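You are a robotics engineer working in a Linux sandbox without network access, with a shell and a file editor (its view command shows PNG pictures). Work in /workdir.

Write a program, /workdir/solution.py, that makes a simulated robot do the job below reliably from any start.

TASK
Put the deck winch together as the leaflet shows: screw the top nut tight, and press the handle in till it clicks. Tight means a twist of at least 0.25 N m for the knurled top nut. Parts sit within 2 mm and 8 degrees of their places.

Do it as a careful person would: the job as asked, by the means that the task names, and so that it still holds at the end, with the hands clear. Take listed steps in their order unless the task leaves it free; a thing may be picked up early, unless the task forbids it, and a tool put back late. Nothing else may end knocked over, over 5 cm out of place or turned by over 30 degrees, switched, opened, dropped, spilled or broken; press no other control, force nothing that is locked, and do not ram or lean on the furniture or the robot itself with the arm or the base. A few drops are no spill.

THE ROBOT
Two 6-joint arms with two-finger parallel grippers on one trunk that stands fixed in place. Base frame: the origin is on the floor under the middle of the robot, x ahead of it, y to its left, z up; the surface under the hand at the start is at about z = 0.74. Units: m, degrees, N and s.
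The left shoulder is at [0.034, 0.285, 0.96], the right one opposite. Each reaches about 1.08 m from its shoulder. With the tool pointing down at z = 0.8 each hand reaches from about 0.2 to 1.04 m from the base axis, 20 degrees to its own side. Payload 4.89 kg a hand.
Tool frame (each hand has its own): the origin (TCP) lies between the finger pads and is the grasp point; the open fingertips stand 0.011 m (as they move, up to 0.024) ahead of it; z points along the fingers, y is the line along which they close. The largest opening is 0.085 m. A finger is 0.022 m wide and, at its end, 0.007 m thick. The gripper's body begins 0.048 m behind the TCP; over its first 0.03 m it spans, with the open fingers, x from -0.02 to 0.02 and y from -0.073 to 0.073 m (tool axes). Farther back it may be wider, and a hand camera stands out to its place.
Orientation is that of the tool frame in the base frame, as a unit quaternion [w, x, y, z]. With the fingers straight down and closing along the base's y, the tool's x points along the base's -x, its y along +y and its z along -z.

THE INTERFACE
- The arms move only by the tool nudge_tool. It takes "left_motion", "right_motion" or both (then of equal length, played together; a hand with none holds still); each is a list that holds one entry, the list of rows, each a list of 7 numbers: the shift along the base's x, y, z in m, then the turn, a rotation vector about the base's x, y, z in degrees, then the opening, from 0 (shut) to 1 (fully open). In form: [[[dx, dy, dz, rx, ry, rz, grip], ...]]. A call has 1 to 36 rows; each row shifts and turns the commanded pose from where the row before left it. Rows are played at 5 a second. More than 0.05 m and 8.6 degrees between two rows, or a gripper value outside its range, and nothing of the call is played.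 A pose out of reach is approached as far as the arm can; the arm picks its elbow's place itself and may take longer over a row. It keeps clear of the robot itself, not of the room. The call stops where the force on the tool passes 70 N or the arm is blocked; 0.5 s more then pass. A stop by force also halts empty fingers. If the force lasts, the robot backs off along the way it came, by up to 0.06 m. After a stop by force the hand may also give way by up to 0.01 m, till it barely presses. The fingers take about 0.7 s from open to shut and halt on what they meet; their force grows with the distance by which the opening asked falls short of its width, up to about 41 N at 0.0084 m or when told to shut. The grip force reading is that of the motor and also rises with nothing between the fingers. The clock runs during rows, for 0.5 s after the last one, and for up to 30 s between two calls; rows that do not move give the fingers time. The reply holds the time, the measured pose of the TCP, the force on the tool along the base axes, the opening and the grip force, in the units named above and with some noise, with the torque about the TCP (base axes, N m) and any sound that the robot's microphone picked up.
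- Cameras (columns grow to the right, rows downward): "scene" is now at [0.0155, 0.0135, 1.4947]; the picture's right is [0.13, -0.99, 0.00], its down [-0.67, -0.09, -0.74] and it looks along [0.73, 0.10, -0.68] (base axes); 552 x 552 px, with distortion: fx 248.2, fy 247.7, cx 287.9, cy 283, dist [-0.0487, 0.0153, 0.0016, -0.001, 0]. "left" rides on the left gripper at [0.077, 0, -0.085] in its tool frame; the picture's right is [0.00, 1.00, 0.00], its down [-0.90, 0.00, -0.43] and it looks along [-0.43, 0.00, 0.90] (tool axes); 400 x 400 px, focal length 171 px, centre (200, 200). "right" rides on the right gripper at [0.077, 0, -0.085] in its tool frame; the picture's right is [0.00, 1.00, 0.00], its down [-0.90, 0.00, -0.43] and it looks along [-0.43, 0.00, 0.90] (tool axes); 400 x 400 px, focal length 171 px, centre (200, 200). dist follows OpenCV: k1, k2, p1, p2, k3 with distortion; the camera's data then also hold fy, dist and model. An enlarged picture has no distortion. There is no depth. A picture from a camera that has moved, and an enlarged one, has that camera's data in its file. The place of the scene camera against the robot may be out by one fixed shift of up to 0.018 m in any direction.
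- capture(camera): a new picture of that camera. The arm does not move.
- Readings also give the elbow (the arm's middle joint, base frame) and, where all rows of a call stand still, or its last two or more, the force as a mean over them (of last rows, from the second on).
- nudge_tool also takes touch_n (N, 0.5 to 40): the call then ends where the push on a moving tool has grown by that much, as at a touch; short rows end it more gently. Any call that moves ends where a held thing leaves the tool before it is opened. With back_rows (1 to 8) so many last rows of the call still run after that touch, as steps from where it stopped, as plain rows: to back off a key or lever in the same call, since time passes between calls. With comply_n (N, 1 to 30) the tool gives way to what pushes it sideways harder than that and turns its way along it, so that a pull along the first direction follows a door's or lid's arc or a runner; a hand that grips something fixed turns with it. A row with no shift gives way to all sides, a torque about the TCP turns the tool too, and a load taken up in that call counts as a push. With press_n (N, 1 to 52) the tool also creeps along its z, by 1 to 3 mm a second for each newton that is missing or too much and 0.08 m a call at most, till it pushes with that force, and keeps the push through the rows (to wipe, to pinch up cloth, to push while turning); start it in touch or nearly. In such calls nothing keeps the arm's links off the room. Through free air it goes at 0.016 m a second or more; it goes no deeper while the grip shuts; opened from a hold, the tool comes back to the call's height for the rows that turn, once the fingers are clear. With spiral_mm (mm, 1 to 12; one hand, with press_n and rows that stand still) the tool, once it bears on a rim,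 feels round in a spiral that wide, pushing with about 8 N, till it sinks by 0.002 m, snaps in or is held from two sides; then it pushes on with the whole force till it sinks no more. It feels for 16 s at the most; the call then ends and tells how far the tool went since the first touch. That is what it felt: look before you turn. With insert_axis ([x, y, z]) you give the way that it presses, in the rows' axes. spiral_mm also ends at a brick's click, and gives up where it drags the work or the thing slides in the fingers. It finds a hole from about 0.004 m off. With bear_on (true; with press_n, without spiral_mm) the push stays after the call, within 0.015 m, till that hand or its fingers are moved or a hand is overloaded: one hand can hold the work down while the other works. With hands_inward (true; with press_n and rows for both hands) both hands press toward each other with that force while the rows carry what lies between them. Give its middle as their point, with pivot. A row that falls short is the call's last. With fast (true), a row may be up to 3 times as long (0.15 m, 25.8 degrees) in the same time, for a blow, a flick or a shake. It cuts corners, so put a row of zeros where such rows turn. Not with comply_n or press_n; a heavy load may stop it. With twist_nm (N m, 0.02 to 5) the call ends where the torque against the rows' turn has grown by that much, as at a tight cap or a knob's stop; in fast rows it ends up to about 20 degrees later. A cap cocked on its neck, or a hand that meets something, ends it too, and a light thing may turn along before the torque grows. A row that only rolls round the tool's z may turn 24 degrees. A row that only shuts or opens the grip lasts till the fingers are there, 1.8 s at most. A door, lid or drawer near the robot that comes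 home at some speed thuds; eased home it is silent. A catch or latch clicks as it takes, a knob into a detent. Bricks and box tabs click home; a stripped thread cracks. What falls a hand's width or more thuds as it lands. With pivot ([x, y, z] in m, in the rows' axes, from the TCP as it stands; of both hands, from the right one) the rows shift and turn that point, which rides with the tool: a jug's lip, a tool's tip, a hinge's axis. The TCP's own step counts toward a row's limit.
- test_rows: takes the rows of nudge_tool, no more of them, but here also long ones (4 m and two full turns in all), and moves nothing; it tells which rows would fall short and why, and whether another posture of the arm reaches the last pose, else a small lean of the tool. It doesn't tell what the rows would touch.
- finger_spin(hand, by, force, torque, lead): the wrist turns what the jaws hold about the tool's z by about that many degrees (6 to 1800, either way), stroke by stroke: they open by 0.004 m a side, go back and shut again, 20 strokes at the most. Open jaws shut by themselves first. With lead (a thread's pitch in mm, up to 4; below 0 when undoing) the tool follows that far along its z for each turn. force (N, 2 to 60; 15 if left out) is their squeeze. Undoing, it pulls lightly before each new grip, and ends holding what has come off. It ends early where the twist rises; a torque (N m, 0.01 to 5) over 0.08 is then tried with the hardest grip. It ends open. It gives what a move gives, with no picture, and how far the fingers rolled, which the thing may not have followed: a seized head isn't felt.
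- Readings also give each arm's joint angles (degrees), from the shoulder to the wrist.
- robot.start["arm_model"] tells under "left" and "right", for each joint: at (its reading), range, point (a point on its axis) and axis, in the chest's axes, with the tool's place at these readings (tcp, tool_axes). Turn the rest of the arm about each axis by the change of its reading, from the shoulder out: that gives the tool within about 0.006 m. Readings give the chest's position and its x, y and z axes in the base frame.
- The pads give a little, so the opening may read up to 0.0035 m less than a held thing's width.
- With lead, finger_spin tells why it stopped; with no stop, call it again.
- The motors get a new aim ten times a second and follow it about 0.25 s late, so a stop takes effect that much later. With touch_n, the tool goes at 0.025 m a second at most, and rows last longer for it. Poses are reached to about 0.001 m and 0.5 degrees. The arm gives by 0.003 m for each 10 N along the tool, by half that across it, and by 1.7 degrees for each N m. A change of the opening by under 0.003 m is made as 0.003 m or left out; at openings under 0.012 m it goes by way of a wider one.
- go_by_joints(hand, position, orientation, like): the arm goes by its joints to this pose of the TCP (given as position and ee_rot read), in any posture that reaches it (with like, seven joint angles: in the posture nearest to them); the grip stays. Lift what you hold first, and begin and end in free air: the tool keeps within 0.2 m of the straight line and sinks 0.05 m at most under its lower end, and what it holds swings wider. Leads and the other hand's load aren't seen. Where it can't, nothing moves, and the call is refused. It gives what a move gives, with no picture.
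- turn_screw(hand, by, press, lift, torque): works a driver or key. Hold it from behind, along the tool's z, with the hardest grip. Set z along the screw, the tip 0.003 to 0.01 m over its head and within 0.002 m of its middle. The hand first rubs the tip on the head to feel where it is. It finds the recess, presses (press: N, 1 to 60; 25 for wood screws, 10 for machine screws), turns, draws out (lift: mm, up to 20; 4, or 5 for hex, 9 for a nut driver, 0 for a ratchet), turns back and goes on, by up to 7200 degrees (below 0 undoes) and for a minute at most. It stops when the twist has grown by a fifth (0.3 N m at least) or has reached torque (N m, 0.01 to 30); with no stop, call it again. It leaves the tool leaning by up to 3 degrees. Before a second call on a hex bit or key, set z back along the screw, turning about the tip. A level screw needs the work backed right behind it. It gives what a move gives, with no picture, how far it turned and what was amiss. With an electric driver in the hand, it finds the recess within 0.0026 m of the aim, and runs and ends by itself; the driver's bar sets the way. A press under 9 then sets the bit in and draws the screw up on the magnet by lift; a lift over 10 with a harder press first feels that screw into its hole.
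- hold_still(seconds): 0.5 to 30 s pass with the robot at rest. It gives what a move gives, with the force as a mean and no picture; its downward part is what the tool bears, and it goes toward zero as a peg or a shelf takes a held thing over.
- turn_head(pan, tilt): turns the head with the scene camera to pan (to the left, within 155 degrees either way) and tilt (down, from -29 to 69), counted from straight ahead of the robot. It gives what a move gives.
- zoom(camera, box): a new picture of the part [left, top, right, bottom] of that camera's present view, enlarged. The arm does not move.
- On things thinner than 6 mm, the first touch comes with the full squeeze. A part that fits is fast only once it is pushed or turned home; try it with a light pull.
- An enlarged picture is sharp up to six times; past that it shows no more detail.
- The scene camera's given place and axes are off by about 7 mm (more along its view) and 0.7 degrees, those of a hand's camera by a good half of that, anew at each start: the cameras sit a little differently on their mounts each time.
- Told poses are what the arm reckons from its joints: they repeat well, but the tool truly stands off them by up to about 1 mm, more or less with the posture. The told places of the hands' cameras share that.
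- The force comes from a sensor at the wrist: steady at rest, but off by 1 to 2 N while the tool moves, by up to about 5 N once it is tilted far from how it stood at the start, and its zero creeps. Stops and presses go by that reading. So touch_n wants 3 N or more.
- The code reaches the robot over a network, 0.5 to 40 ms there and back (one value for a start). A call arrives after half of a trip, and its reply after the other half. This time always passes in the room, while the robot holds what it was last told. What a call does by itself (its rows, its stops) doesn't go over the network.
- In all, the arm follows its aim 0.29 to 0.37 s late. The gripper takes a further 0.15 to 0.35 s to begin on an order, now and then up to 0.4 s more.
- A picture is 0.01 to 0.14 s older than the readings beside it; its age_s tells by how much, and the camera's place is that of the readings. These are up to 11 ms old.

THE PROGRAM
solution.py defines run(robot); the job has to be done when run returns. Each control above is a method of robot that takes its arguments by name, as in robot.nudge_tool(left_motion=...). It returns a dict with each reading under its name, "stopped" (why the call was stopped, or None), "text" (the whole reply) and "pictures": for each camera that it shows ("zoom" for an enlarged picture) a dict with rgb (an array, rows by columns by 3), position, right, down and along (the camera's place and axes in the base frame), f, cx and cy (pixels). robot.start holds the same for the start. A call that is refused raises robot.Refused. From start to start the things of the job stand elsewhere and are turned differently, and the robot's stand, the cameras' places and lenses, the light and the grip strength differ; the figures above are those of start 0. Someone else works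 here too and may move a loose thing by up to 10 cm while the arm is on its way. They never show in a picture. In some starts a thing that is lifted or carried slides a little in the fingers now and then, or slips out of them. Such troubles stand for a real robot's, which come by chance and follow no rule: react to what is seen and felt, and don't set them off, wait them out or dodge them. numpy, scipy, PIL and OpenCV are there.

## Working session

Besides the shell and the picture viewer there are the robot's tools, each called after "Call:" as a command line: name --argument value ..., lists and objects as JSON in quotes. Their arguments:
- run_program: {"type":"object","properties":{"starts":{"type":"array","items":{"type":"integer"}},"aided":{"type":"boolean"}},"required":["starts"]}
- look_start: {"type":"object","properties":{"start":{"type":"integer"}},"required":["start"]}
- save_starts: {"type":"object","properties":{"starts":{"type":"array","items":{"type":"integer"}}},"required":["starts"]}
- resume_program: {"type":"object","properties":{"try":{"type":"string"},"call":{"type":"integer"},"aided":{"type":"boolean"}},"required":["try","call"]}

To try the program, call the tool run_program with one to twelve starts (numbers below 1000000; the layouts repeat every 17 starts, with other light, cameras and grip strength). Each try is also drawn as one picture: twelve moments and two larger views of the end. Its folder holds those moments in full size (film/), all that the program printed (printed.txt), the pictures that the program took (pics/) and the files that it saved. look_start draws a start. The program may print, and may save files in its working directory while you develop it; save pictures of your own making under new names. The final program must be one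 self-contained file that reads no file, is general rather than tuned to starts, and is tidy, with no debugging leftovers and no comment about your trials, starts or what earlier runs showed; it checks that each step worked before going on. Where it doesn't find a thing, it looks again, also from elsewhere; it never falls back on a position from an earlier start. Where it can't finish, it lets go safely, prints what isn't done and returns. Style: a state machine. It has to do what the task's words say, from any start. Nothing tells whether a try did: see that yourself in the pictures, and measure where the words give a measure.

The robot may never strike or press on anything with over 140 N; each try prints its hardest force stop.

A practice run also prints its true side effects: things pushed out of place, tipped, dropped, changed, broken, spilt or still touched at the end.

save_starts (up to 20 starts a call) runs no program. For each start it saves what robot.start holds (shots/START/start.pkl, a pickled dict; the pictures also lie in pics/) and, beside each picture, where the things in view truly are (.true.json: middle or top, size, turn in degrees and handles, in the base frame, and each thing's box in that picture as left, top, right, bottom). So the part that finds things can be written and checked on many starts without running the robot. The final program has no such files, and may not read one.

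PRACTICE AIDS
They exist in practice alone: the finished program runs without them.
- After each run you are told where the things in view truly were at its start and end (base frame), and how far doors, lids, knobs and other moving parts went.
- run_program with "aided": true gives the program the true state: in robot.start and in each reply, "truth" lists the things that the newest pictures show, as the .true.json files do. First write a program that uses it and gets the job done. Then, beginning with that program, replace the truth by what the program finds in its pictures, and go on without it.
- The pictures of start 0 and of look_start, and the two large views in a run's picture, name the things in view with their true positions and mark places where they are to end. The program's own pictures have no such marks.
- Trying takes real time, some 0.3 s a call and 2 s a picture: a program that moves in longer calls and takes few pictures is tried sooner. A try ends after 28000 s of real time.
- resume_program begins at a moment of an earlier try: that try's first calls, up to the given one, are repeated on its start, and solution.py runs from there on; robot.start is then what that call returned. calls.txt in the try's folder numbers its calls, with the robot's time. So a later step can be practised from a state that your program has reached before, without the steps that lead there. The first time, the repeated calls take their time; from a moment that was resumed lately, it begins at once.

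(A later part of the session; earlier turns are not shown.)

```bash
cd /workdir && cat src/g_plan.py
```

```text
# ---------------------------------------------------------------- the leaflet's steps, and how to hold each part

@dataclass(eq=False)
class Grasp:
    """A pose of the tool in a part's frame, the part's width between the pads, and how poor a hold that is.

    A part that may swivel as the pads close on it can end up narrower by its give.
    """
    frame: np.ndarray
    width: float
    cost: float = 0.0
    give: float = 0.0


SLIGHT_LEANS = ((0, 0), (0, 5), (3, 6), (10, 0), (20, 3), (30, 6))
STEEP_LEANS = ((38, 7), (46, 7), (55, 7))
LEANS = SLIGHT_LEANS + STEEP_LEANS
LOW_LEANS = ((0, 0), (0, 7.5), (20, -4), (20, 7.5), (35, -6))


def pinches(width, low, at=0, azimuths=(0,), leans=LEANS, cost=0.0, lie=np.eye(4), give=0):
    """Grasps across an upright line of a part, with the pads' lowest corner so many mm above its foot.

    Each lean of the tool comes with the mm by which that line passes the middle of the fingertips.
    """
    grasps = []
    for azimuth, (lean, aside) in itertools.product(azimuths, sorted({*leans, *((-a, -b) for a, b in leans)})):
        height = low + (11 * np.sign(lean) - aside) * np.sin(np.radians(lean))
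        tips = shift(np.array([at, 0, height]) * MM) @ sight_line(azimuth, lean)
        frame = inverse(lie) @ tips @ shift([-aside * MM, 0, -fingertip(width * MM)])
        grasps.append(Grasp(frame, width * MM, cost + abs(lean) / 60 + abs(aside) / 30, give * MM))
    return grasps


def on_its_side(roll, middle):
    """The pose of a part rolled about its x, with the section at so many mm of its height brought to the origin."""
    return turn(roll * X) @ shift(-middle * MM * Z)


def rolled_over(diameter, height, spin=0):
    """Grasps of a round part that lies on its side: across it, and by its two ends."""
    lie = on_its_side(90, height / 2) @ turn(spin * Z)
    return [*pinches(diameter, -3.8, leans=LOW_LEANS, cost=0.3, lie=turn(90 * Z) @ lie),
            *pinches(height, -3.8, leans=LOW_LEANS, cost=0.4, lie=lie)]


PAWL_ON_FLANK = turn(PAWL_TAPER * Y) @ on_its_side(90, 10)
GRASPS = {
    AXLE: [*pinches(10, 12.5), *pinches(10, 17, cost=0.3), *pinches(10, 6, leans=[(32, -6.3), (44, -5.5)], cost=0.5),
           *rolled_over(10, 28)],
    GEAR: [*pinches(28.2, 2.5, 0, [15], SLIGHT_LEANS), *pinches(28.2, 7, 0, [15], SLIGHT_LEANS, 0.6),
           *pinches(28.2, -3, 0, [15], STEEP_LEANS), *pinches(28.2, 0.8, 0, [15], [(38, 6), (46, 6)], 0.3),
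           *rolled_over(28.2, 14, 15)],
    PAWL: [*pinches(17.6, 10, 4.25, (90, -90)), *pinches(9, 8, 0, (0, 180), cost=0.5),
           *pinches(17.6, 3, 4.25, (90, -90), [(38, 5), (46, 5), (55, 5)]),
           *pinches(17.6, 15, 4.25, (90, -90), [(0, 0)], cost=0.6), *pinches(9, 15, 0, (0, 180), [(0, 0)], cost=1),
           *pinches(17.2, 2.8, 4.25, (73.5, 106.5, -73.5, -106.5), [(32, -7.9)], cost=1),
           *pinches(17, 6, 4.2, (65, 115, -65, -115), cost=1, give=8),
           *pinches(14, 6, 3.6, (40, 140, -40, -140), cost=1.2, give=5),
           *pinches(9.6, 6, 0, (16.5, 163.5, -16.5, -163.5), cost=1),
           *pinches(20, -3.8, 1, (0, 180), LOW_LEANS, 0.3, PAWL_ON_FLANK),
           *pinches(20, -1, 0, (0, 180), LOW_LEANS, 0.9, PAWL_ON_FLANK),
           *pinches(17.2, -4.2, 4, (90, -90), [(0, 0)], 1.2, PAWL_ON_FLANK)],
    WASHER: [*pinches(42.5, 0), *pinches(42.5, 1, cost=0.4)],
    BEARING: [*pinches(36, 6), *pinches(36, 13, cost=0.1), *rolled_over(36, 22)],
    SPACER: [*pinches(34, 2.5, leans=SLIGHT_LEANS), *pinches(34, 1, leans=STEEP_LEANS), *rolled_over(34, 12)],
    DRUM: [*pinches(60, 66), *pinches(60, 66, leans=[(60, 7)], cost=0.5)],
    RING: pinches(58, 1.5),
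    NUT: [*pinches(39.5, 2.5, leans=SLIGHT_LEANS), *pinches(39.5, 0.8, leans=STEEP_LEANS), *rolled_over(39.5, 12),
          *pinches(39.5, 1, cost=0.1, lie=turn_about(NUT.middle, 180 * X))],
    HANDLE: [*pinches(20.5, 19, 55, (0, 180)),
             *pinches(26.4, 60, CRANK, (90, -90), [(0, 0), (20, 0), (35, 0), (46, 0), (55, 0)], 0.6),
             *[grasp for roll, low, at in itertools.product((90, -90), (-9, -3), (65, 90, 115))
               for grasp in pinches(12, low, at, (0, 180), LEANS, abs(at - 90) / 80 + (low + 9) / 20, on_its_side(roll, 29))]]}
POOREST_FOR_SEATING = {NUT: 0, PAWL: 0.99}


@cache
def likenesses(shape):
    """The turns that make no difference to a part."""
    spins = [turn(degrees * Z) for degrees in range(0, 360, shape.period or 15)]
    return spins if shape in (DRUM, NUT, HANDLE) else spins + [turn_about(shape.middle, 180 * X) @ spin for spin in spins]


@dataclass(eq=False)
class Goal:
    """Where a part is to be put, how far above that it starts to go in or on, and what is left to do from there."""
    body: Body
    entry: float = 0.0
    cost: float = 0.0


@dataclass(eq=False)
class Step:
    """A part's seat on the base, and the height at which it starts to go in or on, in mm."""
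    shape: Shape
    place: tuple
    mouth: float = 133.5
    yaw: float = 0

    def goal(self, base):
        seat = Body(self.shape, base.frame @ shift(np.array(self.place) * MM) @ turn(self.yaw * Z))
        return Goal(seat, (self.mouth - self.place[2]) * MM)


STEPS = [Step(AXLE, (0, 32, 24), 34), Step(AXLE, (0, -32, 24), 34),
         Step(GEAR, (0, 32, 34), 52), Step(GEAR, (0, -32, 34), 52),
         Step(PAWL, (33, 0, 24), 32, -90), Step(PAWL, (-33, 0, 24), 32, 90),
         Step(WASHER, (0, 0, 50)), Step(BEARING, (0, 0, 55)), Step(SPACER, (0, 0, 77)), Step(BEARING, (0, 0, 89)),
         Step(DRUM, (0, 0, 25)), Step(RING, (0, 0, 113)), Step(NUT, (0, 0, 121.3)), Step(HANDLE, (0, 0, 116), yaw=-90)]
HOVER = 0.025


@dataclass
class Stance:
    """A pose of the tool at a part, how far the jaws can open there, and how awkward it is."""
    tool: np.ndarray = None
    opening: float = 0.0
    cost: float = np.inf

    def __bool__(self):
        return self.tool is not None


@dataclass
class Transfer:
    """A way to take a part and put it somewhere else."""
    arm: Arm = None
    grasp: Grasp = None
    goal: Goal = None
    pick: Stance = None
    put: Stance = None
    cost: float = np.inf

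    def __bool__(self):
        return self.arm is not None


def best_stance(arm, clutter, body, grasp, rise, slacks, bound=np.inf):
    """The least awkward way for a hand to come straight down on a grasp of a body, if one costs less than the bound."""
    best = Stance(cost=bound)
    tools = [tool for likeness in likenesses(body.shape) if (tool := body.frame @ likeness @ grasp.frame)[2, 2] < -0.4]
    for cost, tool in sorted(((arm.reluctance(tool), tool) for tool in tools), key=lambda option: option[0]):
        if cost >= best.cost:
            break
        lifted = [shift(height * Z) @ tool for height in np.linspace(0, rise, int(rise / 0.02) + 2)]
        postures = [solve(place, arm.side) for place in lifted]
        if (clutter.hand_height(tool, grasp.width) < 0.4 * MM
                or not all(in_limits(joints) and clutter.arm_gap(joints, arm.side) > 0.012 for joints in postures)):
            continue
        cost += 0.5 * (clutter.distance(carry(lifted[-1], np.linspace(0.3, 1, 12)[:, None] * MOUNT[:3, 3])) < 6 * MM)
        for rank, slack in enumerate(slacks):
            opening, gap = min(grasp.width + slack, WIDEST), np.inf
            for place, width in [(place, opening) for place in lifted] + [(tool, grasp.width)]:
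                gap = min(gap, clutter.hand_gap(place, width))
                total = cost + 0.25 * rank + 0.6 * ramp(gap, 4 * MM, MM)
                if gap < 0.7 * MM or total >= best.cost:
                    break
            else:
                best = Stance(tool, opening, total)
    return best


def pick_stance(arm, clutter, part, grasp, bound=np.inf):
    return best_stance(arm, clutter, part, grasp, 2 * HOVER, (0.016, 0.010, 0.005), bound)


def put_stance(arm, clutter, goal, grasp, bound=np.inf):
    return best_stance(arm, clutter, goal.body, grasp, goal.entry + HOVER, (0.007,), bound)


def best_transfer(clutter, part, goals):
    """The best way for either arm to carry a part to one of the goals in one hold."""
    best = Transfer()
    for grasp, arm in itertools.product(sorted(GRASPS[part.shape], key=lambda grasp: grasp.cost), clutter):
        if pick := pick_stance(arm, clutter[arm], part, grasp, best.cost - grasp.cost - 0.05):
            for goal in goals:
                too_poor = goal.entry and grasp.cost > POOREST_FOR_SEATING.get(part.shape, np.inf)
                spent = grasp.cost + pick.cost + goal.cost
                if not too_poor and (put := put_stance(arm, clutter[arm], goal, grasp, best.cost - spent - 0.05)):
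                    best = Transfer(arm, grasp, goal, pick, put, spent + put.cost)
    return best


def free_spot(bench, part):
    """A place on the bench, within reach of both hands, with room round it for a part."""
    places = np.array(list(itertools.product(np.arange(0.5, 0.72, 0.02), np.arange(-0.24, 0.25, 0.02), [TABLE])))
    room = KDTree(np.concatenate([body.points[::5, :2] for body in bench.bodies(part)])).query(places[:, :2])[0]
    return places[(np.minimum(room, part.shape.size / 2 + 0.07) - 0.1 * length(places - bench.base.middle)).argmax()]


def as_it_lies(part, spot):
    """Goals that leave a part tipped as it is, at a spot and headed in various ways."""
    foot = np.r_[part.middle[:2], part.points[:, 2].min()]
    return [Goal(part.moved(shift(spot) @ turn(yaw * Z) @ shift(-foot))) for yaw in range(0, 360, 30)]


def standing(part, spot):
    """Goals at which a part stands upright at a spot."""
    return [Goal(Body(part.shape, shift(spot) @ turn(yaw * Z))) for yaw in range(0, max(part.shape.period, 1), 45)]


def on_edge(spot):
    """Goals at which the nut stands on its rim, half way through being turned over."""
    return as_it_lies(Body(NUT, turn(90 * X)), spot)


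def in_socket(seat):
    """Goals at which the handle stands in its socket but still points elsewhere."""
    return [Goal(Body(HANDLE, seat.body.frame @ turn(yaw * Z)), seat.entry) for yaw in range(-180, 0, 30)]


def plan(bench, part, seat):
    """The next transfer on a part's way to its seat, with as few halts on that way as may be."""
    clutter = {arm: bench.clutter(arm, part) for arm in bench.arms}
    spot, goals = free_spot(bench, part), [seat]
    upright = in_socket(seat) if part.shape is HANDLE else standing(part, spot)
    for halts in [], upright, on_edge(spot) if part.shape is NUT else [], as_it_lies(part, spot):
        for halt in halts:
            halt.cost = 1 + best_transfer(clutter, halt.body, goals).cost
        goals += [halt for halt in halts if halt.cost < np.inf]
        if transfer := best_transfer(clutter, part, goals):
            return transfer
    return plan_removal(bench, part)


def plan_removal(bench, part):
    """A transfer that takes a part to a free spot, in whatever attitude that may be done."""
    spot = free_spot(bench, part)
    clutter = {arm: bench.clutter(arm, part) for arm in bench.arms}
    upright = [] if part.shape is HANDLE else standing(part, spot)
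    return best_transfer(clutter, part, upright) or best_transfer(clutter, part, as_it_lies(part, spot))


def overhangs(body, part):
    """Whether some of a body lies over a part."""
    undersides, tops = (one.points[one.shape.normals @ one.frame[2, :3] * sign > 0.5] for one, sign in ((body, -1), (part, 1)))
    distances, nearest = KDTree(tops[:, :2]).query(undersides[:, :2])
    return ((distances < part.shape.spacing / 2) & (undersides[:, 2] > tops[nearest, 2] - 2 * MM)).sum() > 5


def obstacle(bench, part):
    """The loose thing that keeps the hands from a part, if it is a loose one."""
    clutter = {arm: bench.clutter(arm, *bench.loose) for arm in bench.arms}
    free = best_transfer(clutter, part, [Goal(part)])
    gaps = {body: Clutter([body], TRUNK).hand_gap(free.pick.tool, free.pick.opening)
            for body in bench.loose if free and body is not part}
    return min((body for body in gaps if gaps[body] < 0.01), key=gaps.get, default=None)
```

```bash
cd /workdir && cat src/f_bench.py
```

```text
# ---------------------------------------------------------------- knowing the bench

def find_screw(view, guess):
    """The pixel of the middle of a pale screw head near a point of the brown plate, or None."""
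    steps = np.arange(-40, 41) * 0.4
    across, along = np.meshgrid(steps, steps)
    pale = -sample(view.tint[..., 1], view.project(guess + np.dstack([across, along, 0 * across]) * MM)[0])
    smooth = cv2.GaussianBlur(pale, (0, 0), 6)[26:-26, 26:-26]
    middle = steps[26:][list(cv2.minMaxLoc(smooth)[3])]
    for _ in range(3):
        radius = np.hypot(across - middle[0], along - middle[1])
        head, plate = pale[radius < 4], pale[(radius > 6.8) & (radius < 8.5)]
        weights = ramp((pale - np.median(plate)) / max(np.median(head) - np.median(plate), 0.2), 0.3, 0.7) * (radius < 7.5)
        if weights.sum() < 1:
            return None
        middle = np.array([np.average(across, weights=weights), np.average(along, weights=weights)])
    pixel = view.project(guess + np.r_[middle, 0] * MM)[0]
    return pixel if head.min() - plate.max() > 0.08 and view.holds(pixel, 12) else None


def sight_line(yaw, tilt):
    """A frame whose z looks down, tilted toward a heading."""
    return turn(yaw * Z) @ turn((180 - tilt) * Y)


def vantages(point, distances):
    """Tool poses from which a hand's camera sees a point, each with its line of sight."""
    for distance, yaw, tilt, lean in itertools.product(distances, range(0, 360, 30), (0, 15, 30, 45, 62), (0, -20)):
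        hand, sight = sight_line(yaw, tilt + lean), sight_line(yaw, tilt)[:3, 2]
        yield shift(point - distance * sight - carry(hand, MOUNT[:3, 3])) @ hand, sight


def along(yaw, tilt):
    """The wish for a certain line of sight."""
    return lambda sight, tool: angle(sight, sight_line(yaw, tilt)[:3, 2]) / 40


def across(view, point):
    """The wish for a line of sight that crosses that of another picture."""
    return lambda sight, tool: abs(angle(sight, point - view.eye) - 45) / 25 + angle(sight, -Z) / 120


def patch(middle, half):
    """Points over a level square."""
    return middle + half * np.array(list(itertools.product((-1, -0.3, 0.3, 1), (-1, -0.3, 0.3, 1), [0])))


def reversed_leaflet(body):
    return Body(body.shape, body.frame @ turn(180 * Z))


def rightside_up(body):
    """The same body in a frame whose z points up where either end will do, and whose y is level if it is round."""
    if body.axis[2] < 0 and body.shape not in (DRUM, HANDLE):
        body = body.turned_over()
    spin = heading(body.frame[2, :3]) if body.shape.period == ROUND else 0
    return Body(body.shape, body.frame @ turn(spin * Z), body.score)


def settle(body, views, others):
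    """Fits a part to crossing views; one that stands or lies on a known surface is put exactly on it."""
    sight = unit(body.middle - views[0].eye)
    foot = body.points[:, 2].min()
    trials = [body.moved(shift(sight * (height - foot) / sight[2])) for height in TABLE + np.arange(0, 0.06, 0.003)]
    trials = [rate(trial, [view.shrunk(body, 70) for view in views], others) for trial in trials]
    free = rightside_up(best_of(refine(trial, views, ANY_WAY, others) for trial in [body] + best_of(trials, 2)))
    up = free.frame[2, :3]
    on_its_flank = turn(np.sign(up[1]) * (90 + PAWL_TAPER) * Z)[:3, 0] if body.shape is PAWL else up * [1, 1, 0]
    for resting, tolerance in (free.axis, 4), (free.frame[:3, :3] @ on_its_flank, 8):
        if angle(resting, Z) < tolerance and body.shape is not HANDLE:
            level = free.moved(turn_about(free.middle, unit(np.cross(resting, Z)) * angle(resting, Z)))
            drop = min(levels(free.middle, body.shape.size / 2, others) - level.points[:, 2].min(), key=abs)
            return fit(level.moved(shift(drop * Z * (abs(drop) < 2 * MM))), views, ON_THE_LEVEL, others)
    return free


KINDS = (DRUM,), (HANDLE,), (SPACER,), (NUT, GEAR), (RING, BEARING), (WASHER,), (AXLE, PAWL)


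class Bench:
    """What is known of the things on the bench, and the looking that keeps it true."""

    def __init__(self, robot):
        self.robot = robot
        self.arms = left, right = Arm(robot, 'left', 1), Arm(robot, 'right', -1)
        left.partner, right.partner = right, left
        self.base = None
        self.furniture, self.loose, self.fitted, self.mirages = [], [], [], []
        self.doubt, self.floor = 0.02, TABLE + 0.12

    def bodies(self, *without):
        return [body for body in [self.base] + self.furniture + self.loose + self.fitted if body and body not in without]

    def clutter(self, arm, *without):
        """What an arm has to avoid. The other arm counts as parked unless it holds something."""
        other = arm.partner
        joints = other.joints if other.load else PARKED
        bones = np.r_[skeleton(joints, other.side), carry(links(joints, other.side)[-1], [-0.03 * Z, 0.05 * X - 0.1 * Z])]
        unsure = [reversed_leaflet(body) for body in self.furniture if body.shape is LEAFLET and self.doubt]
        return Clutter(self.bodies(*without) + unsure + ([other.held] if other.load else []), bones, self.doubt, self.floor)

    def park(self, arm):
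        if abs(arm.joints - PARKED).max() > 3:
            arm.travel(links(PARKED, arm.side)[-1], self.clutter(arm))

    def go(self, arm, goal):
        if not arm.partner.load:
            self.park(arm.partner)
        arm.travel(goal, self.clutter(arm))

    def look(self, points, span, wish, arms=None, without=(), distances=(0.18, 0.25, 0.33, 0.42)):
        """A picture of some points from the free place that shows them and best meets a wish about the line of sight."""
        middle, probes = (points.min(0) + points.max(0)) / 2, points[::len(points) // 60 + 1] + 2 * MM * Z
        clutter = {arm: self.clutter(arm) for arm in arms or self.arms}
        others, numbers = self.bodies(*without), itertools.count()
        options = sorted((wish(sight, tool) + ramp(joints[2], 22, 7) + length(joints - arm.joints) / 400
                          + length(tool[:3, 3] - middle), next(numbers), arm, tool, False)
                         for arm in clutter for tool, sight in vantages(middle, distances)
                         if in_limits(joints := solve(tool, arm.side)))
        while options:
            cost, number, arm, tool, judged = heapq.heappop(options)
            if judged and arm.route(tool, clutter[arm]):
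                self.go(arm, tool)
                return arm.photograph(middle, span)
            if not judged and arm.gap(solve(tool, arm.side), clutter[arm]) > BERTH + 7 * MM:
                hidden = 1 - arm.camera(tool).visible(probes, others=others).mean()
                heapq.heappush(options, (cost + 2.5 * hidden, number, arm, tool, True))
        raise Trouble('no camera gets a view of the place')

    def look_at(self, body, wish, margin=0.04):
        size = body.shape.size
        return self.look(body.points, size + margin, wish, without=[body], distances=np.array([0.16, 0.23, 0.31]) + size / 2)

    def overview(self, pan, tilt):
        """Finds the base and what stands round it with the head's camera."""
        self.robot.turn_head(pan=pan, tilt=tilt)
        picture = self.robot.capture(camera='scene')['pictures']['scene']
        whole = View(picture['rgb'], picture['f'], (picture['cx'], picture['cy']), picture_frame(picture))
        view = enlarge(self.robot, 'scene', whole, np.array([0.78, 0, TABLE + 0.04]), 1.2)
        view.balance()
        view.colour_weight, view.height_doubt = 0.6, 12
        found = []
        for shapes in [BASE], [BOARD], [LEAFLET, LEAFLET]:
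            found += take_stock(shapes, [view], found)
        if found and found[0].shape is BASE:
            self.base, *self.furniture = [body.moved(shift((TABLE - body.frame[2, 3]) * Z)) for body in found]
        return len(found) == 4

    def sight_screws(self, arm, yaw, tilt):
        """Pictures the base, moves the known things to where it shows, and lists the screws seen."""
        wanted = sight_line(yaw * arm.side, tilt)
        view = self.look(patch(carry(self.base.frame, 0.025 * Z), 0.07), 0.25 + self.doubt, arms=[arm],
                         wish=lambda sight, tool: (angle(sight, wanted[:3, 2]) + angle(tool[:3, 1], wanted[:3, 1])) / 40,
                         distances=(0.22, 0.28, 0.34))
        seen = refine(slide(self.base, view.shrunk(self.base, 100), 0.01 + 2 * self.doubt), [view], ON_THE_LEVEL, ())
        if seen.score < LIKELY:
            return []
        self.furniture = [body.moved(shift(seen.middle - self.base.middle)) for body in self.furniture]
        self.base = seen
        return [(arm, view, carry(seen.frame, screw), pixel) for screw in SCREWS
                if (pixel := find_screw(view, carry(seen.frame, screw))) is not None]

    def calibrate(self, sightings):
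        """Finds the base exactly, and with it the errors of the cameras' mounts and of the joints."""
        guess = Body(BASE, shift(self.base.frame[:3, 3]) @ turn(wrap(heading(self.base.frame[:3, 0]), 180) * Z))
        screws = [SCREWS[length(carry(guess.frame, SCREWS) - place).argmin()] for _, _, place, _ in sightings]
        spreads = np.array([99, 99, 99, 0.5] + 2 * (3 * [6] + 3 * [0.6] + 5 * [0.08]))

        def misfits(unknowns):
            self.base = Body(BASE, guess.frame @ shift(np.r_[unknowns[:2], 0] * MM) @ turn(unknowns[2] * Z))
            for arm, errors in zip(self.arms, unknowns[4:].reshape(2, -1)):
                arm.stand, arm.mount = shift(unknowns[3] * MM * Z), shift(errors[:3] * MM) @ MOUNT @ turn(errors[3:6])
                arm.joint_errors = np.r_[errors[6:], 0]
            for arm, view in {sighting[:2] for sighting in sightings}:
                view.frame = arm.true(view.told) @ arm.mount
            gaps = [view.project(carry(self.base.frame, screw))[0] - pixel
                    for screw, (_, view, _, pixel) in zip(screws, sightings)]
            return np.r_[unknowns / spreads, np.ravel(gaps) / 0.25]

        solution = least_squares(misfits, 0 * spreads, loss='soft_l1', f_scale=2)
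        fitting = length(misfits(solution.x)[len(spreads):].reshape(-1, 2)) < 4
        self.furniture = [body.moved(shift(self.base.middle - guess.middle)) for body in self.furniture]
        views, yaw = {sighting[1] for sighting in sightings}, heading(self.base.frame[:3, 0])
        frames = [shift(self.base.frame[:3, 3]) @ turn(wrap(yaw + quarter, 180) * Z) for quarter in (0, 90)]
        self.base = Body(BASE, best_of(rate(Body(SEATS, frame), views) for frame in frames).frame)
        witnesses = [sighting[0] for sighting, fits in zip(sightings, fitting) if fits]
        return all(witnesses.count(arm) >= 13 for arm in self.arms)

    def survey(self):
        """Measures the furniture; only a view from the side tells for sure which way a leaflet leans."""
        for index, body in enumerate(self.furniture):
            leaning, side = body.shape is LEAFLET, np.sign(body.middle[1] - self.base.middle[1])
            view = self.look_at(body, along(50 * side, 45) if leaning else along(0, 15), margin=0.1)
            guesses = [body, reversed_leaflet(body)] if leaning else [body]
            self.furniture[index] = best_of(refine(guess, [view], ON_THE_LEVEL, self.bodies(body)) for guess in guesses)
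        self.doubt = 0.0

    def sweep(self, yaw, tilt):
        """Pictures of the whole work area."""
        tiles = [(-0.27, 0.4), (-0.03, 0.4), (0.16, 0.36), (0.19, 0.12), (-0.03, 0.14), (-0.27, 0.14)]
        return [self.look(patch(carry(self.base.frame, [x, y * arm.side, 0.02]), 0.06), 0.36, along(yaw * arm.side, tilt),
                          [arm], distances=(0.3, 0.36, 0.42)) for arm in self.arms for x, y in tiles]

    def rounds(self, place):
        """Ever wider sets of pictures in which to look for something last known at a place."""
        if place is not None:
            area = patch(np.r_[place[:2], TABLE + 0.02], 0.06)
            yield [self.look(area, 0.32, along(0, 0), distances=(0.26, 0.32, 0.38))]
            yield [self.look(area, 0.3, along(yaw, 35), distances=(0.26, 0.32, 0.38)) for yaw in (80, -80)]
        yield self.sweep(0, 0)
        area = patch(carry(self.base.frame, [0.08, 0, 0.02]), 0.06)
        yield [self.look(area, 0.32, along(yaw, 35), distances=(0.26, 0.32, 0.38)) for yaw in (80, -80)]
        yield self.sweep(-60, 30)

    def search(self, wanted, place=None):
        """Looks for parts, again and from elsewhere, till as many lie known on the bench as are wanted."""
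        for views in self.rounds(place):
            for kind in KINDS:
                self.identify([shape for shape in wanted if shape in kind], views)
                if HANDLE in kind and not any(body.shape is REST for body in self.furniture):
                    self.furniture += take_stock([REST], views, self.bodies())
            if not self.missing(wanted):
                break
        self.floor = TABLE

    def identify(self, wanted, views):
        """Takes a closer look at the patches in the views that are most like the wanted parts, till all are found."""
        visited = []
        for tipped in [True] if HANDLE in wanted else [False, True]:
            missing = self.missing(wanted)
            leads = [recognise(shape, TUMBLED[shape] if tipped else UPRIGHT, pixel, view, self.bodies())
                     for view in views if missing for pixel in spots(view, missing, self.bodies()) for shape in set(missing)]
            most_looks = len(visited) + len(missing) + 2
            for lead in sorted(leads, key=lambda lead: -lead.score):
                size, missing = lead.shape.size, self.missing(wanted)
                taken = visited + [body.middle for body in self.loose if body.shape in wanted]
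                if (lead.shape in missing and lead.score > (0.3 if tipped else 0.38) and len(visited) < most_looks
                        and all(length((lead.middle - place)[:2]) > min(size / 3, 0.03) for place in taken)):
                    visited.append(lead.middle)
                    self.follow_up(lead, missing)

    def follow_up(self, lead, wanted):
        """Notes the wanted parts that a closer picture shows at a lead; a doubtful one has to pass a second look."""
        closer = self.look_at(lead, along(0, 0), margin=0.04 + lead.shape.size / 2)
        for body in take_stock(wanted, [closer], self.bodies()):
            whole = closer.holds(closer.project(body.points)[0]).mean() > 0.85
            if whole and not any(other.shape is body.shape and clash(body, other) for other in self.mirages):
                self.loose.append(body)
                if body.score < SURE:
                    self.study(body)

    def missing(self, wanted):
        return [shape for shape in dict.fromkeys(wanted) for _ in range(wanted.count(shape) - len(self.lying(shape)))]

    def lying(self, shape):
        return [body for body in self.loose if body.shape is shape]

    def study(self, part):
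        """Measures a part from close by. Gives it at its true place, or None if it is not there."""
        others = self.bodies(part)
        views = [self.look_at(part, along(0, 0))]
        seen = refine(slide(part, views[0].shrunk(part, 80), 0.012, others), views, ON_THE_LEVEL, others)
        if seen.score < SURE:
            seen = best_of([seen] + take_stock([part.shape], views, others))
        if seen.score > 0.8 * LIKELY:
            views.append(self.look_at(part, across(views[0], seen.middle)))
            seen = settle(seen, views, others)
        if 0.8 * LIKELY < seen.score < SURE:
            seen = best_of([seen] + [settle(rival, views[::-1], others) for rival in take_stock([part.shape], views[1:], others)])
        if seen.score < LIKELY or seen.points[:, 2].min() < TABLE - 5 * MM:
            self.dismiss(part)
            return None
        if part.shape is NUT and seen.axis @ part.axis < 0:
            seen = seen.turned_over()  # its faces look alike, so what was known of them stands
        self.loose.remove(part)
        self.loose.insert(0, seen)
        return seen

    def dismiss(self, part):
        """Forgets a part that is not where it seemed to be, and will not be misled there again."""
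        self.loose.remove(part)
        self.mirages.append(part)

    def load_unmoved(self, arm):
        """Whether, as far as the hand's own camera can tell, the held part sits as it was taken."""
        held, tool, others = arm.held, arm.tool, self.bodies()
        view = arm.photograph(held.middle, held.shape.size + 0.025, colour_weight=0.2)
        if Outline(held, view, others).share < 0.4:
            return True
        sight = unit(held.middle - view.eye)
        axes = pose(np.array([np.cross(tool[:3, 1], sight), tool[:3, 1], sight]).T)
        small = view.shrunk(held, 70)
        slips = [rate(held.moved(shift(offset * MM * axes[:3, 0])), [small], others) for offset in range(-8, 9)]
        seen = best_of(refine(guess, [view], freedom((10, 2, 0), (2, 5, 2), axes), others) for guess in (held, best_of(slips)))
        return seen.score > LIKELY and close_to(seen, held, 1.2 * MM, 4)

    def gauge_load(self, arm):
        """Measures with both hands' cameras how the held part sits in the fingers."""
        held, tool, others, size = arm.held, arm.tool, self.bodies(), arm.load.shape.size
        views = [arm.photograph(held.middle, size + 0.04, colour_weight=0.2)]
        views.append(self.look(held.points, size + 0.04, across(views[0], held.middle), [arm.partner],
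                               distances=np.array([0.2, 0.27, 0.34]) + size / 2))
        small, pads = [view.shrunk(held, 40) for view in views], carry(tool, 0.015 * Z)
        slips = [rate(held.moved(shift(tool[:3, :3] @ [x, 0, z] * MM) @ turn_about(pads, tilt * tool[:3, 1])), small, others)
                 for x, z, tilt in itertools.product(range(-8, 9, 2), range(-4, 11, 2), range(-30, 31, 10))]
        held = best_of(refine(guess, views, ANY_WAY, others) for guess in [held] + best_of(slips, 4))
        if held.shape is HANDLE:
            hub = held.points[length(held.points - held.frame[:3, 3]) < 0.035]
            for yaw in -90, 10:
                with contextlib.suppress(Trouble):
                    views.append(self.look(hub, 0.11, along(yaw * arm.partner.side, 62), [arm.partner]))
            held = fit(refine(held, views, ANY_WAY, others), views, ANY_WAY, others)
        self.park(arm.partner)
        return held.moved(inverse(tool))
```

```bash
cd /workdir && cat src/e_arm.py src/c_wfind.py
```

```text
# ---------------------------------------------------------------- one arm with its hand and camera

MOUNT = shift([0.077, 0, -0.085]) @ turn(-25.4 * Y) @ turn(90 * Z)
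STILL = np.zeros(6)
BERTH = 0.016
PARKED = np.array([-27, -15, 105, 90, 90, 0.0])


class Trouble(Exception):
    """A step did not work out."""


def picture_frame(picture):
    axes = np.array([picture['right'], picture['down'], picture['along']]).T
    return pose(Rotation.from_matrix(axes).as_matrix(), picture['position'])


def enlarge(robot, camera, whole, point, span):
    """An enlarged picture of so many metres round a point, as the camera tells it."""
    half = np.clip(span / 2 * whole.pixels_per_metre(point), whole.width / 12, whole.width / 2)
    middle = np.clip(whole.project(point)[0], half, whole.width - half)
    picture = robot.zoom(camera=camera, box=np.r_[middle - half, middle + half].tolist())['pictures']['zoom']
    return View(picture['rgb'], picture['f'], (picture['cx'] - 0.5, picture['cy'] - 0.5), picture_frame(picture))


class Arm:
    """Moves one arm. Its poses are true ones: the arm's own reckoning is put right by the calibration."""

    def __init__(self, robot, name, side):
        self.robot, self.name, self.side = robot, name, side
        self.reply = robot.start
        picture = robot.start['pictures'][name]
        self.lens = picture['rgb'], picture['f'], (picture['cx'], picture['cy'])
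        self.aim = self.told
        self.opening = WIDEST
        self.mount, self.joint_errors, self.stand = MOUNT, np.zeros(6), np.eye(4)
        self.bench_tint = None
        self.load = self.partner = None
        self.tried = []

    def read(self, key):
        return np.asarray(self.reply[f'{self.name}_{key}'], float)

    @property
    def told(self):
        return pose(Rotation.from_quat(np.roll(self.read('ee_rot'), -1)).as_matrix(), self.read('position'))

    def true(self, told):
        return self.stand @ links(solve(told, self.side) + self.joint_errors, self.side)[-1]

    @property
    def tool(self):
        return self.true(self.told)

    @property
    def joints(self):
        return solve(self.tool, self.side)

    @property
    def width(self):
        return float(np.clip(self.read('gripper_width'), 0, WIDEST))

    @property
    def held(self):
        return self.load.moved(self.tool)

    def reluctance(self, tool):
        """How awkward a pose is, the more so if poses like it have been tried time and again."""
        joints = solve(tool, self.side)
        likeness = sum(ramp(abs(joints - other).max(), 60, 0) for other in self.tried)
        return strain(joints) + 0.5 * max(likeness - 1, 0)

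    def order(self, control, **options):
        """Runs a control whose end pose is not known beforehand."""
        self.reply = self.partner.reply = control(**options)
        self.aim = self.told
        if self.load and 'left the tool' in (self.reply['stopped'] or ''):
            raise Trouble(f'the {self.load.shape.name} slipped out of the hand')
        return self.reply

    def play(self, rows, **options):
        """Plays rows of shifts and turns; tells why they were stopped, if they were."""
        rows = [[*map(float, row), float(self.opening / WIDEST)] for row in rows]
        for first in range(0, len(rows), 36):
            if self.order(self.robot.nudge_tool, **{f'{self.name}_motion': [rows[first:first + 36]]}, **options)['stopped']:
                break
        return self.reply['stopped']

    def follow(self, tools, **options):
        """Goes through a list of poses, one to a row."""
        aims = [self.aim] + [links(solve(inverse(self.stand) @ tool, self.side) - self.joint_errors, self.side)[-1]
                             for tool in tools]
        rows = [np.r_[after[:3, 3] - before[:3, 3], turn_between(before, after)] for before, after in zip(aims, aims[1:])]
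        stopped = self.play(rows + [STILL, STILL], **options)
        if not stopped:
            lag = self.told[:3, 3] - aims[-1][:3, 3]
            if length(lag) > 5 * MM:
                return 'the arm fell short'
            trust = max(0.3, ramp(length(lag), MM, 2.5 * MM))
            self.aim = shift(trust * lag) @ turn_about(aims[-1][:3, 3], 0.3 * turn_between(aims[-1], self.told)) @ aims[-1]
        return stopped

    def glide(self, goal, step=0.012, **options):
        """Goes to a pose in a straight line."""
        start = self.true(self.aim)
        offset, twist = goal[:3, 3] - start[:3, 3], turn_between(start, goal)
        count = int(np.ceil(max(length(offset) / step, length(twist) / 5, 1)))
        return self.follow([shift(offset * part) @ turn_about(start[:3, 3], twist * part) @ start
                            for part in np.arange(1, count + 1) / count], **options)

    def rise(self, height):
        """Goes straight up; after a press, the first go is partly spent on easing the arm."""
        goal = shift(height * Z) @ self.true(self.aim)
        return self.glide(goal) and self.glide(goal)

    def set_opening(self, opening):
        self.opening = float(np.clip(opening, 0, WIDEST))
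        self.play([STILL] * 4)

    def gap(self, joints, clutter):
        tool = links(joints, self.side)[-1]
        return min(clutter.arm_gap(joints, self.side), clutter.hand_gap(tool, self.width),
                   clutter.hand_height(tool, self.width), clutter.body_gap(self.load.moved(tool)) if self.load else 1)

    def raised(self, joints, height):
        while links(joints, self.side)[-1][2, 3] < height and joints[1] > -40:
            joints = joints - [0, 1, 0, 1, 0, 0]
        return joints

    def spaced(self, start, end, fineness=1):
        """Postures from one to another, the first left out, near enough to each other for a row each."""
        tools = [links(joints, self.side)[-1] for joints in np.linspace(start, end, 9)]
        rows = max(max(length(after[:3, 3] - before[:3, 3]) / 0.035, length(turn_between(before, after)) / 7)
                   for before, after in zip(tools, tools[1:]))
        return list(np.linspace(start, end, int(np.ceil(8 * rows * fineness)) + 1)[1:])

    def low_detours(self, start, end):
        """Ways between two postures, as lists of corners, that keep a load low over the bench as far as they can."""
        first, last = (links(joints, self.side)[-1][2, 3] for joints in (start, end))
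        for climb, share, rise in itertools.product((0, 0.04, 0.09), (0.8, 0.55, 0.3), (0, 0.04)):
            via = links(start + share * (end - start), self.side)[-1]
            low = solve(shift((first + rise - via[2, 3]) * Z) @ via, self.side)
            if in_limits(low):
                yield [start, self.raised(start, first + rise), low,
                       self.raised(low, last + climb), self.raised(end, last + climb), end]

    def detours(self, start, end):
        """Ways between two postures, as lists of corners: low, over the loose things, higher still, and drawn in."""
        if self.load:
            yield from self.low_detours(start, end)
        for height, far_height in (0.16, 0.16), (0.22, 0.22), (0.3, 0.3), (0.42, 0.42), (0, 0), (0.26, 0), (0, 0.26):
            yield [start, self.raised(start, TABLE + height), self.raised(end, TABLE + far_height), end]
        drawn_in = [np.r_[joints[0], -10, 100, joints[3] - joints[1] - joints[2] + 90, joints[4:]] for joints in (start, end)]
        for height, far_height in itertools.product((0.32, 0.17, 0), repeat=2):
            yield [start, self.raised(start, TABLE + height), *drawn_in, self.raised(end, TABLE + far_height), end]

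    def ways_out(self, tool, clutter, shortest):
        """Straight ways of at least a length from a pose into the open, as lists of postures, the shortest first."""
        start, step = solve(tool, self.side), 0.012
        least = min(self.gap(start, clutter), 0.01) - 1.5 * MM
        level = [unit(np.cross(turn(yaw * Z)[:3, :3] @ tool[:3, 1], Z)) for yaw in range(0, 360, 45)]
        ways = [(unit(direction), [start]) for direction in [Z] + [aside + up * Z for up in (1.5, 0.4, 0) for aside in level]]
        while ways:
            direction, way = ways.pop(0)
            gap, onward = self.gap(way[-1], clutter), solve(shift(step * len(way) * direction) @ tool, self.side)
            if gap > BERTH + 5 * MM and step * len(way) > shortest:
                yield way
                if len(way) == 1:
                    return
            elif gap > least and in_limits(onward) and len(way) < 20:
                ways.append((direction, way + [onward]))

    def route(self, goal, clutter, exits=(0, 0.15)):
        """Postures on a way to a pose that keeps the arm, the hand and its load clear of everything, or None."""
        @cache
        def clear(start, end):
            postures = self.spaced(start, end, fineness=3)
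            return all(self.gap(joints, clutter) > BERTH for joints in postures[::-5] + postures)

        for lengths in itertools.product(exits, repeat=2):
            ends = [list(itertools.islice(self.ways_out(tool, clutter, shortest), 3))
                    for tool, shortest in zip((self.tool, goal), lengths)]
            for way_out, way_in in itertools.product(*ends):
                for corners in self.detours(way_out[-1], way_in[-1]):
                    legs = [(start, end) for start, end in zip(corners, corners[1:]) if length(end - start)]
                    if all(clear(tuple(start), tuple(end)) for start, end in legs[-1:] + legs):
                        return way_out + [joints for leg in legs for joints in self.spaced(*leg) + [leg[1]]] + way_in[::-1]
        return None

    def travel(self, goal, clutter):
        postures = self.route(goal, clutter)
        if not postures:
            raise Trouble(f'there is no clear way for the {self.name} arm')
        stopped = self.follow([links(joints, self.side)[-1] for joints in postures[1:]])
        nearly_there = length((self.tool - goal)[:3, 3]) < 0.012 and length(self.read('wrist_force')) < 6
        if self.reply['stopped'] or stopped and not nearly_there:
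            raise Trouble(f'the {self.name} arm was stopped on its way: {stopped}')

    def camera(self, tool):
        """What the camera's view would be like at a pose of the tool, with both hands in its way."""
        screens = [(tool, *box) for box in hand_boxes(self.width)[:9]]
        if self.partner.load:
            screens += [(self.partner.tool, *box) for box in hand_boxes(self.partner.width)]
        return View(*self.lens, tool @ self.mount, screens)

    def photograph(self, point, span, colour_weight=0.8):
        whole = self.camera(self.tool)
        view = enlarge(self.robot, self.name, whole, point, span)
        view.told = pose((view.frame @ inverse(MOUNT))[:3, :3], self.read('position'))
        view.frame, view.screens, view.colour_weight = self.true(view.told) @ self.mount, whole.screens, colour_weight
        self.bench_tint = view.balance(self.bench_tint)
        return view


# ---------------------------------------------------------------- recognising things

UPRIGHT = [(0, 0)]
TUMBLED = {**dict.fromkeys((AXLE, GEAR, WASHER, BEARING, SPACER, RING, NUT), [(30, 0), (90, 0)]),
           PAWL: [(90, PAWL_TAPER)], DRUM: [(111, 0), (20, 0)],
           HANDLE: [(0, 0), (90, 0), (-90, 0), (45, 0), (-45, 0), (0, 15), (40, 15), (-40, 15)]}
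PROPPED = {**dict.fromkeys((AXLE, GEAR, WASHER, BEARING, SPACER, RING, NUT), [(15, 0), (50, 0), (70, 0)]),
           PAWL: list(itertools.product(range(0, 180, 30), (-45, -15, 15, 45)))}
GREYS = ('dark', 'black', 'steel', 'white', 'paper')
LIKELY, SURE = 0.45, 0.7
MAT = np.array([(-0.405, -0.595), (0.35, 0.595)])


def attitudes(shape, tips):
    """Turns that tip a shape by given angles about its x and its y, and then head it every way."""
    for roll, pitch in tips:
        for yaw in range(0, 360 if roll or pitch else max(shape.period, 1), 10 if shape.size > 0.15 else 15):
            yield turn(yaw * Z) @ turn(pitch * Y) @ turn(roll * X)


def levels(place, radius, bodies):
    """The heights of the low, level surfaces near a place."""
    tops = [body.points[(body.shape.normals @ body.frame[2, :3] > 0.99) & (length(body.points[:, :2] - place[:2]) < radius), 2]
            for body in bodies if length(body.middle - place) < body.shape.size + radius]
    heights = np.concatenate(tops + [[TABLE]])
    return heights[heights < TABLE + 0.06]


def inside_mat(places, base):
    """How far places lie inside the mat to which the winch base is bolted."""
    offsets = places[..., :2] - base.frame[:2, 3]
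    return np.minimum(offsets - MAT[0], MAT[1] - offsets).min(-1)


def spots(view, shapes, known):
    """The middles of the patches of some shapes' colour on the mat that no known body accounts for."""
    colour, radius = shapes[0].cue, min(min(shape.size / 7, 0.01 if shape is HANDLE else 0.05) for shape in shapes)
    places = view.at_height((np.indices((80, 80)).T.reshape(-1, 2) + 0.5) * view.width / 80, TABLE + radius)
    free = view.visible(places, others=[body for body in known if body.shape is LEAFLET])
    free &= (abs(places[:, :2] - [0.72, 0]) < [0.45, 0.72]).all(1)
    covered = np.zeros(view.rgb.shape[:2], np.uint8)
    for body in known:
        if body.shape is BASE:
            free &= inside_mat(places, body) > radius
        compact = body.shape.size < 0.1 or body.shape is DRUM
        pixels = view.project(body.points[compact | np.isin(body.shape.colours, GREYS if colour in GREYS else colour)])[0]
        if len(pixels := np.int32(pixels[view.holds(pixels, 0)])):
            dots = np.zeros_like(covered)
            dots[pixels[:, 1], pixels[:, 0]] = 1
            if compact:
                cv2.fillConvexPoly(dots, cv2.convexHull(pixels), 1)
            girth = 2 * int(min(body.shape.spacing * view.pixels_per_metre(body.middle), 20)) + 5
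            covered |= cv2.dilate(dots, np.ones((girth, girth), np.uint8))
    free = cv2.resize(np.float32(free).reshape(80, 80), covered.shape) * (1 - covered)
    blur = max(1.5, 0.7 * radius * view.pixels_per_metre(np.median(places, 0)))
    density = cv2.GaussianBlur(view.colour(colour) * free, (0, 0), min(blur, 40))
    for _ in range(6):
        _, peak, _, pixel = cv2.minMaxLoc(density)
        if peak < 0.17:
            return
        yield np.array(pixel, float)
        cv2.circle(density, pixel, int(3.5 * blur), 0, -1)


def covers(bodies, view, pixel):
    return any(length(view.project(body.points)[0] - pixel).min() < 6 for body in bodies)


def refine(body, views, ways, others):
    """Fits a body to shrunk pictures first, and then to finer ones."""
    for pixels in 80, 260:
        body = fit(body, [view.shrunk(body, pixels) for view in views], ways, others, (3, 3, 2, 2))
    return body


def recognise(shape, tips, pixel, view, others):
    """The best fit of a shape, tipped in one of the given ways, to what lies at a pixel."""
    guesses = []
    level = levels(view.at_height(pixel, TABLE + 0.02), 0.008, others).max()
    for attitude in attitudes(shape, tips):
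        points = carry(attitude, shape.points)
        patch = points[(shape.colours == shape.colours[0]) & (shape.normals @ attitude[2, :3] > 0.3)].mean(0)
        foot = TABLE if shape.size > 0.15 else level
        guesses.append(Body(shape, shift(view.at_height(pixel, foot + patch[2] - points[:, 2].min()) - patch) @ attitude))
    small = view.shrunk(guesses[0], 60)
    slid = [slide(guess, small, (0.2 if tips is UPRIGHT else 0.25) * shape.size, others) for guess in guesses]
    ways = ANY_WAY if tips is not UPRIGHT or shape is HANDLE else freedom((20, 20, view.height_doubt), (0, 0, 30))
    best = best_of(refine(guess, [view], ways, others) for guess in best_of(slid, 4))
    return best if tips is UPRIGHT or shape is HANDLE else Body(shape, best.frame, 0.87 * best.score)


@cache
def clash(one, other):
    """Whether two bodies claim the same room."""
    if length(one.middle - other.middle) > (one.shape.size + other.shape.size) / 2:
        return False
    small, large = sorted((one, other), key=lambda body: body.shape.size)
    return np.median(KDTree(large.points).query(small.points[::7])[0]) < 0.004 + 0.08 * small.shape.size


def distinct(bodies, wanted):
    """The likeliest of the bodies, no more than are wanted and none that clashes with a better one."""
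    kept = []
    for body in sorted(bodies, key=lambda body: -body.score):
        if (body.score > LIKELY and not any(clash(body, other) for other in kept)
                and sum(other.shape is body.shape for other in kept) < wanted.count(body.shape)):
            kept.append(body)
    return kept


def take_stock(wanted, views, known):
    """Finds as many of the wanted shapes, which share a colour, as the views show."""
    shapes, found = list(dict.fromkeys(wanted)), []
    trials = [(shape, UPRIGHT) for shape in shapes]
    trials += [(shape, tips[shape]) for tips in (TUMBLED, PROPPED) for shape in shapes if shape in tips]
    seeds = [(view, pixel) for view in views for pixel in spots(view, shapes, known)]
    for (shape, tips), (view, pixel) in itertools.product(trials, seeds):
        sure = [body for body in found if body.score > SURE and (tips is not UPRIGHT or body.shape is shape)]
        if sum(body.shape is shape for body in sure) < wanted.count(shape) and not covers(sure, view, pixel):
            found = distinct(found + [recognise(shape, tips, pixel, view, known)], wanted)
    return found
```

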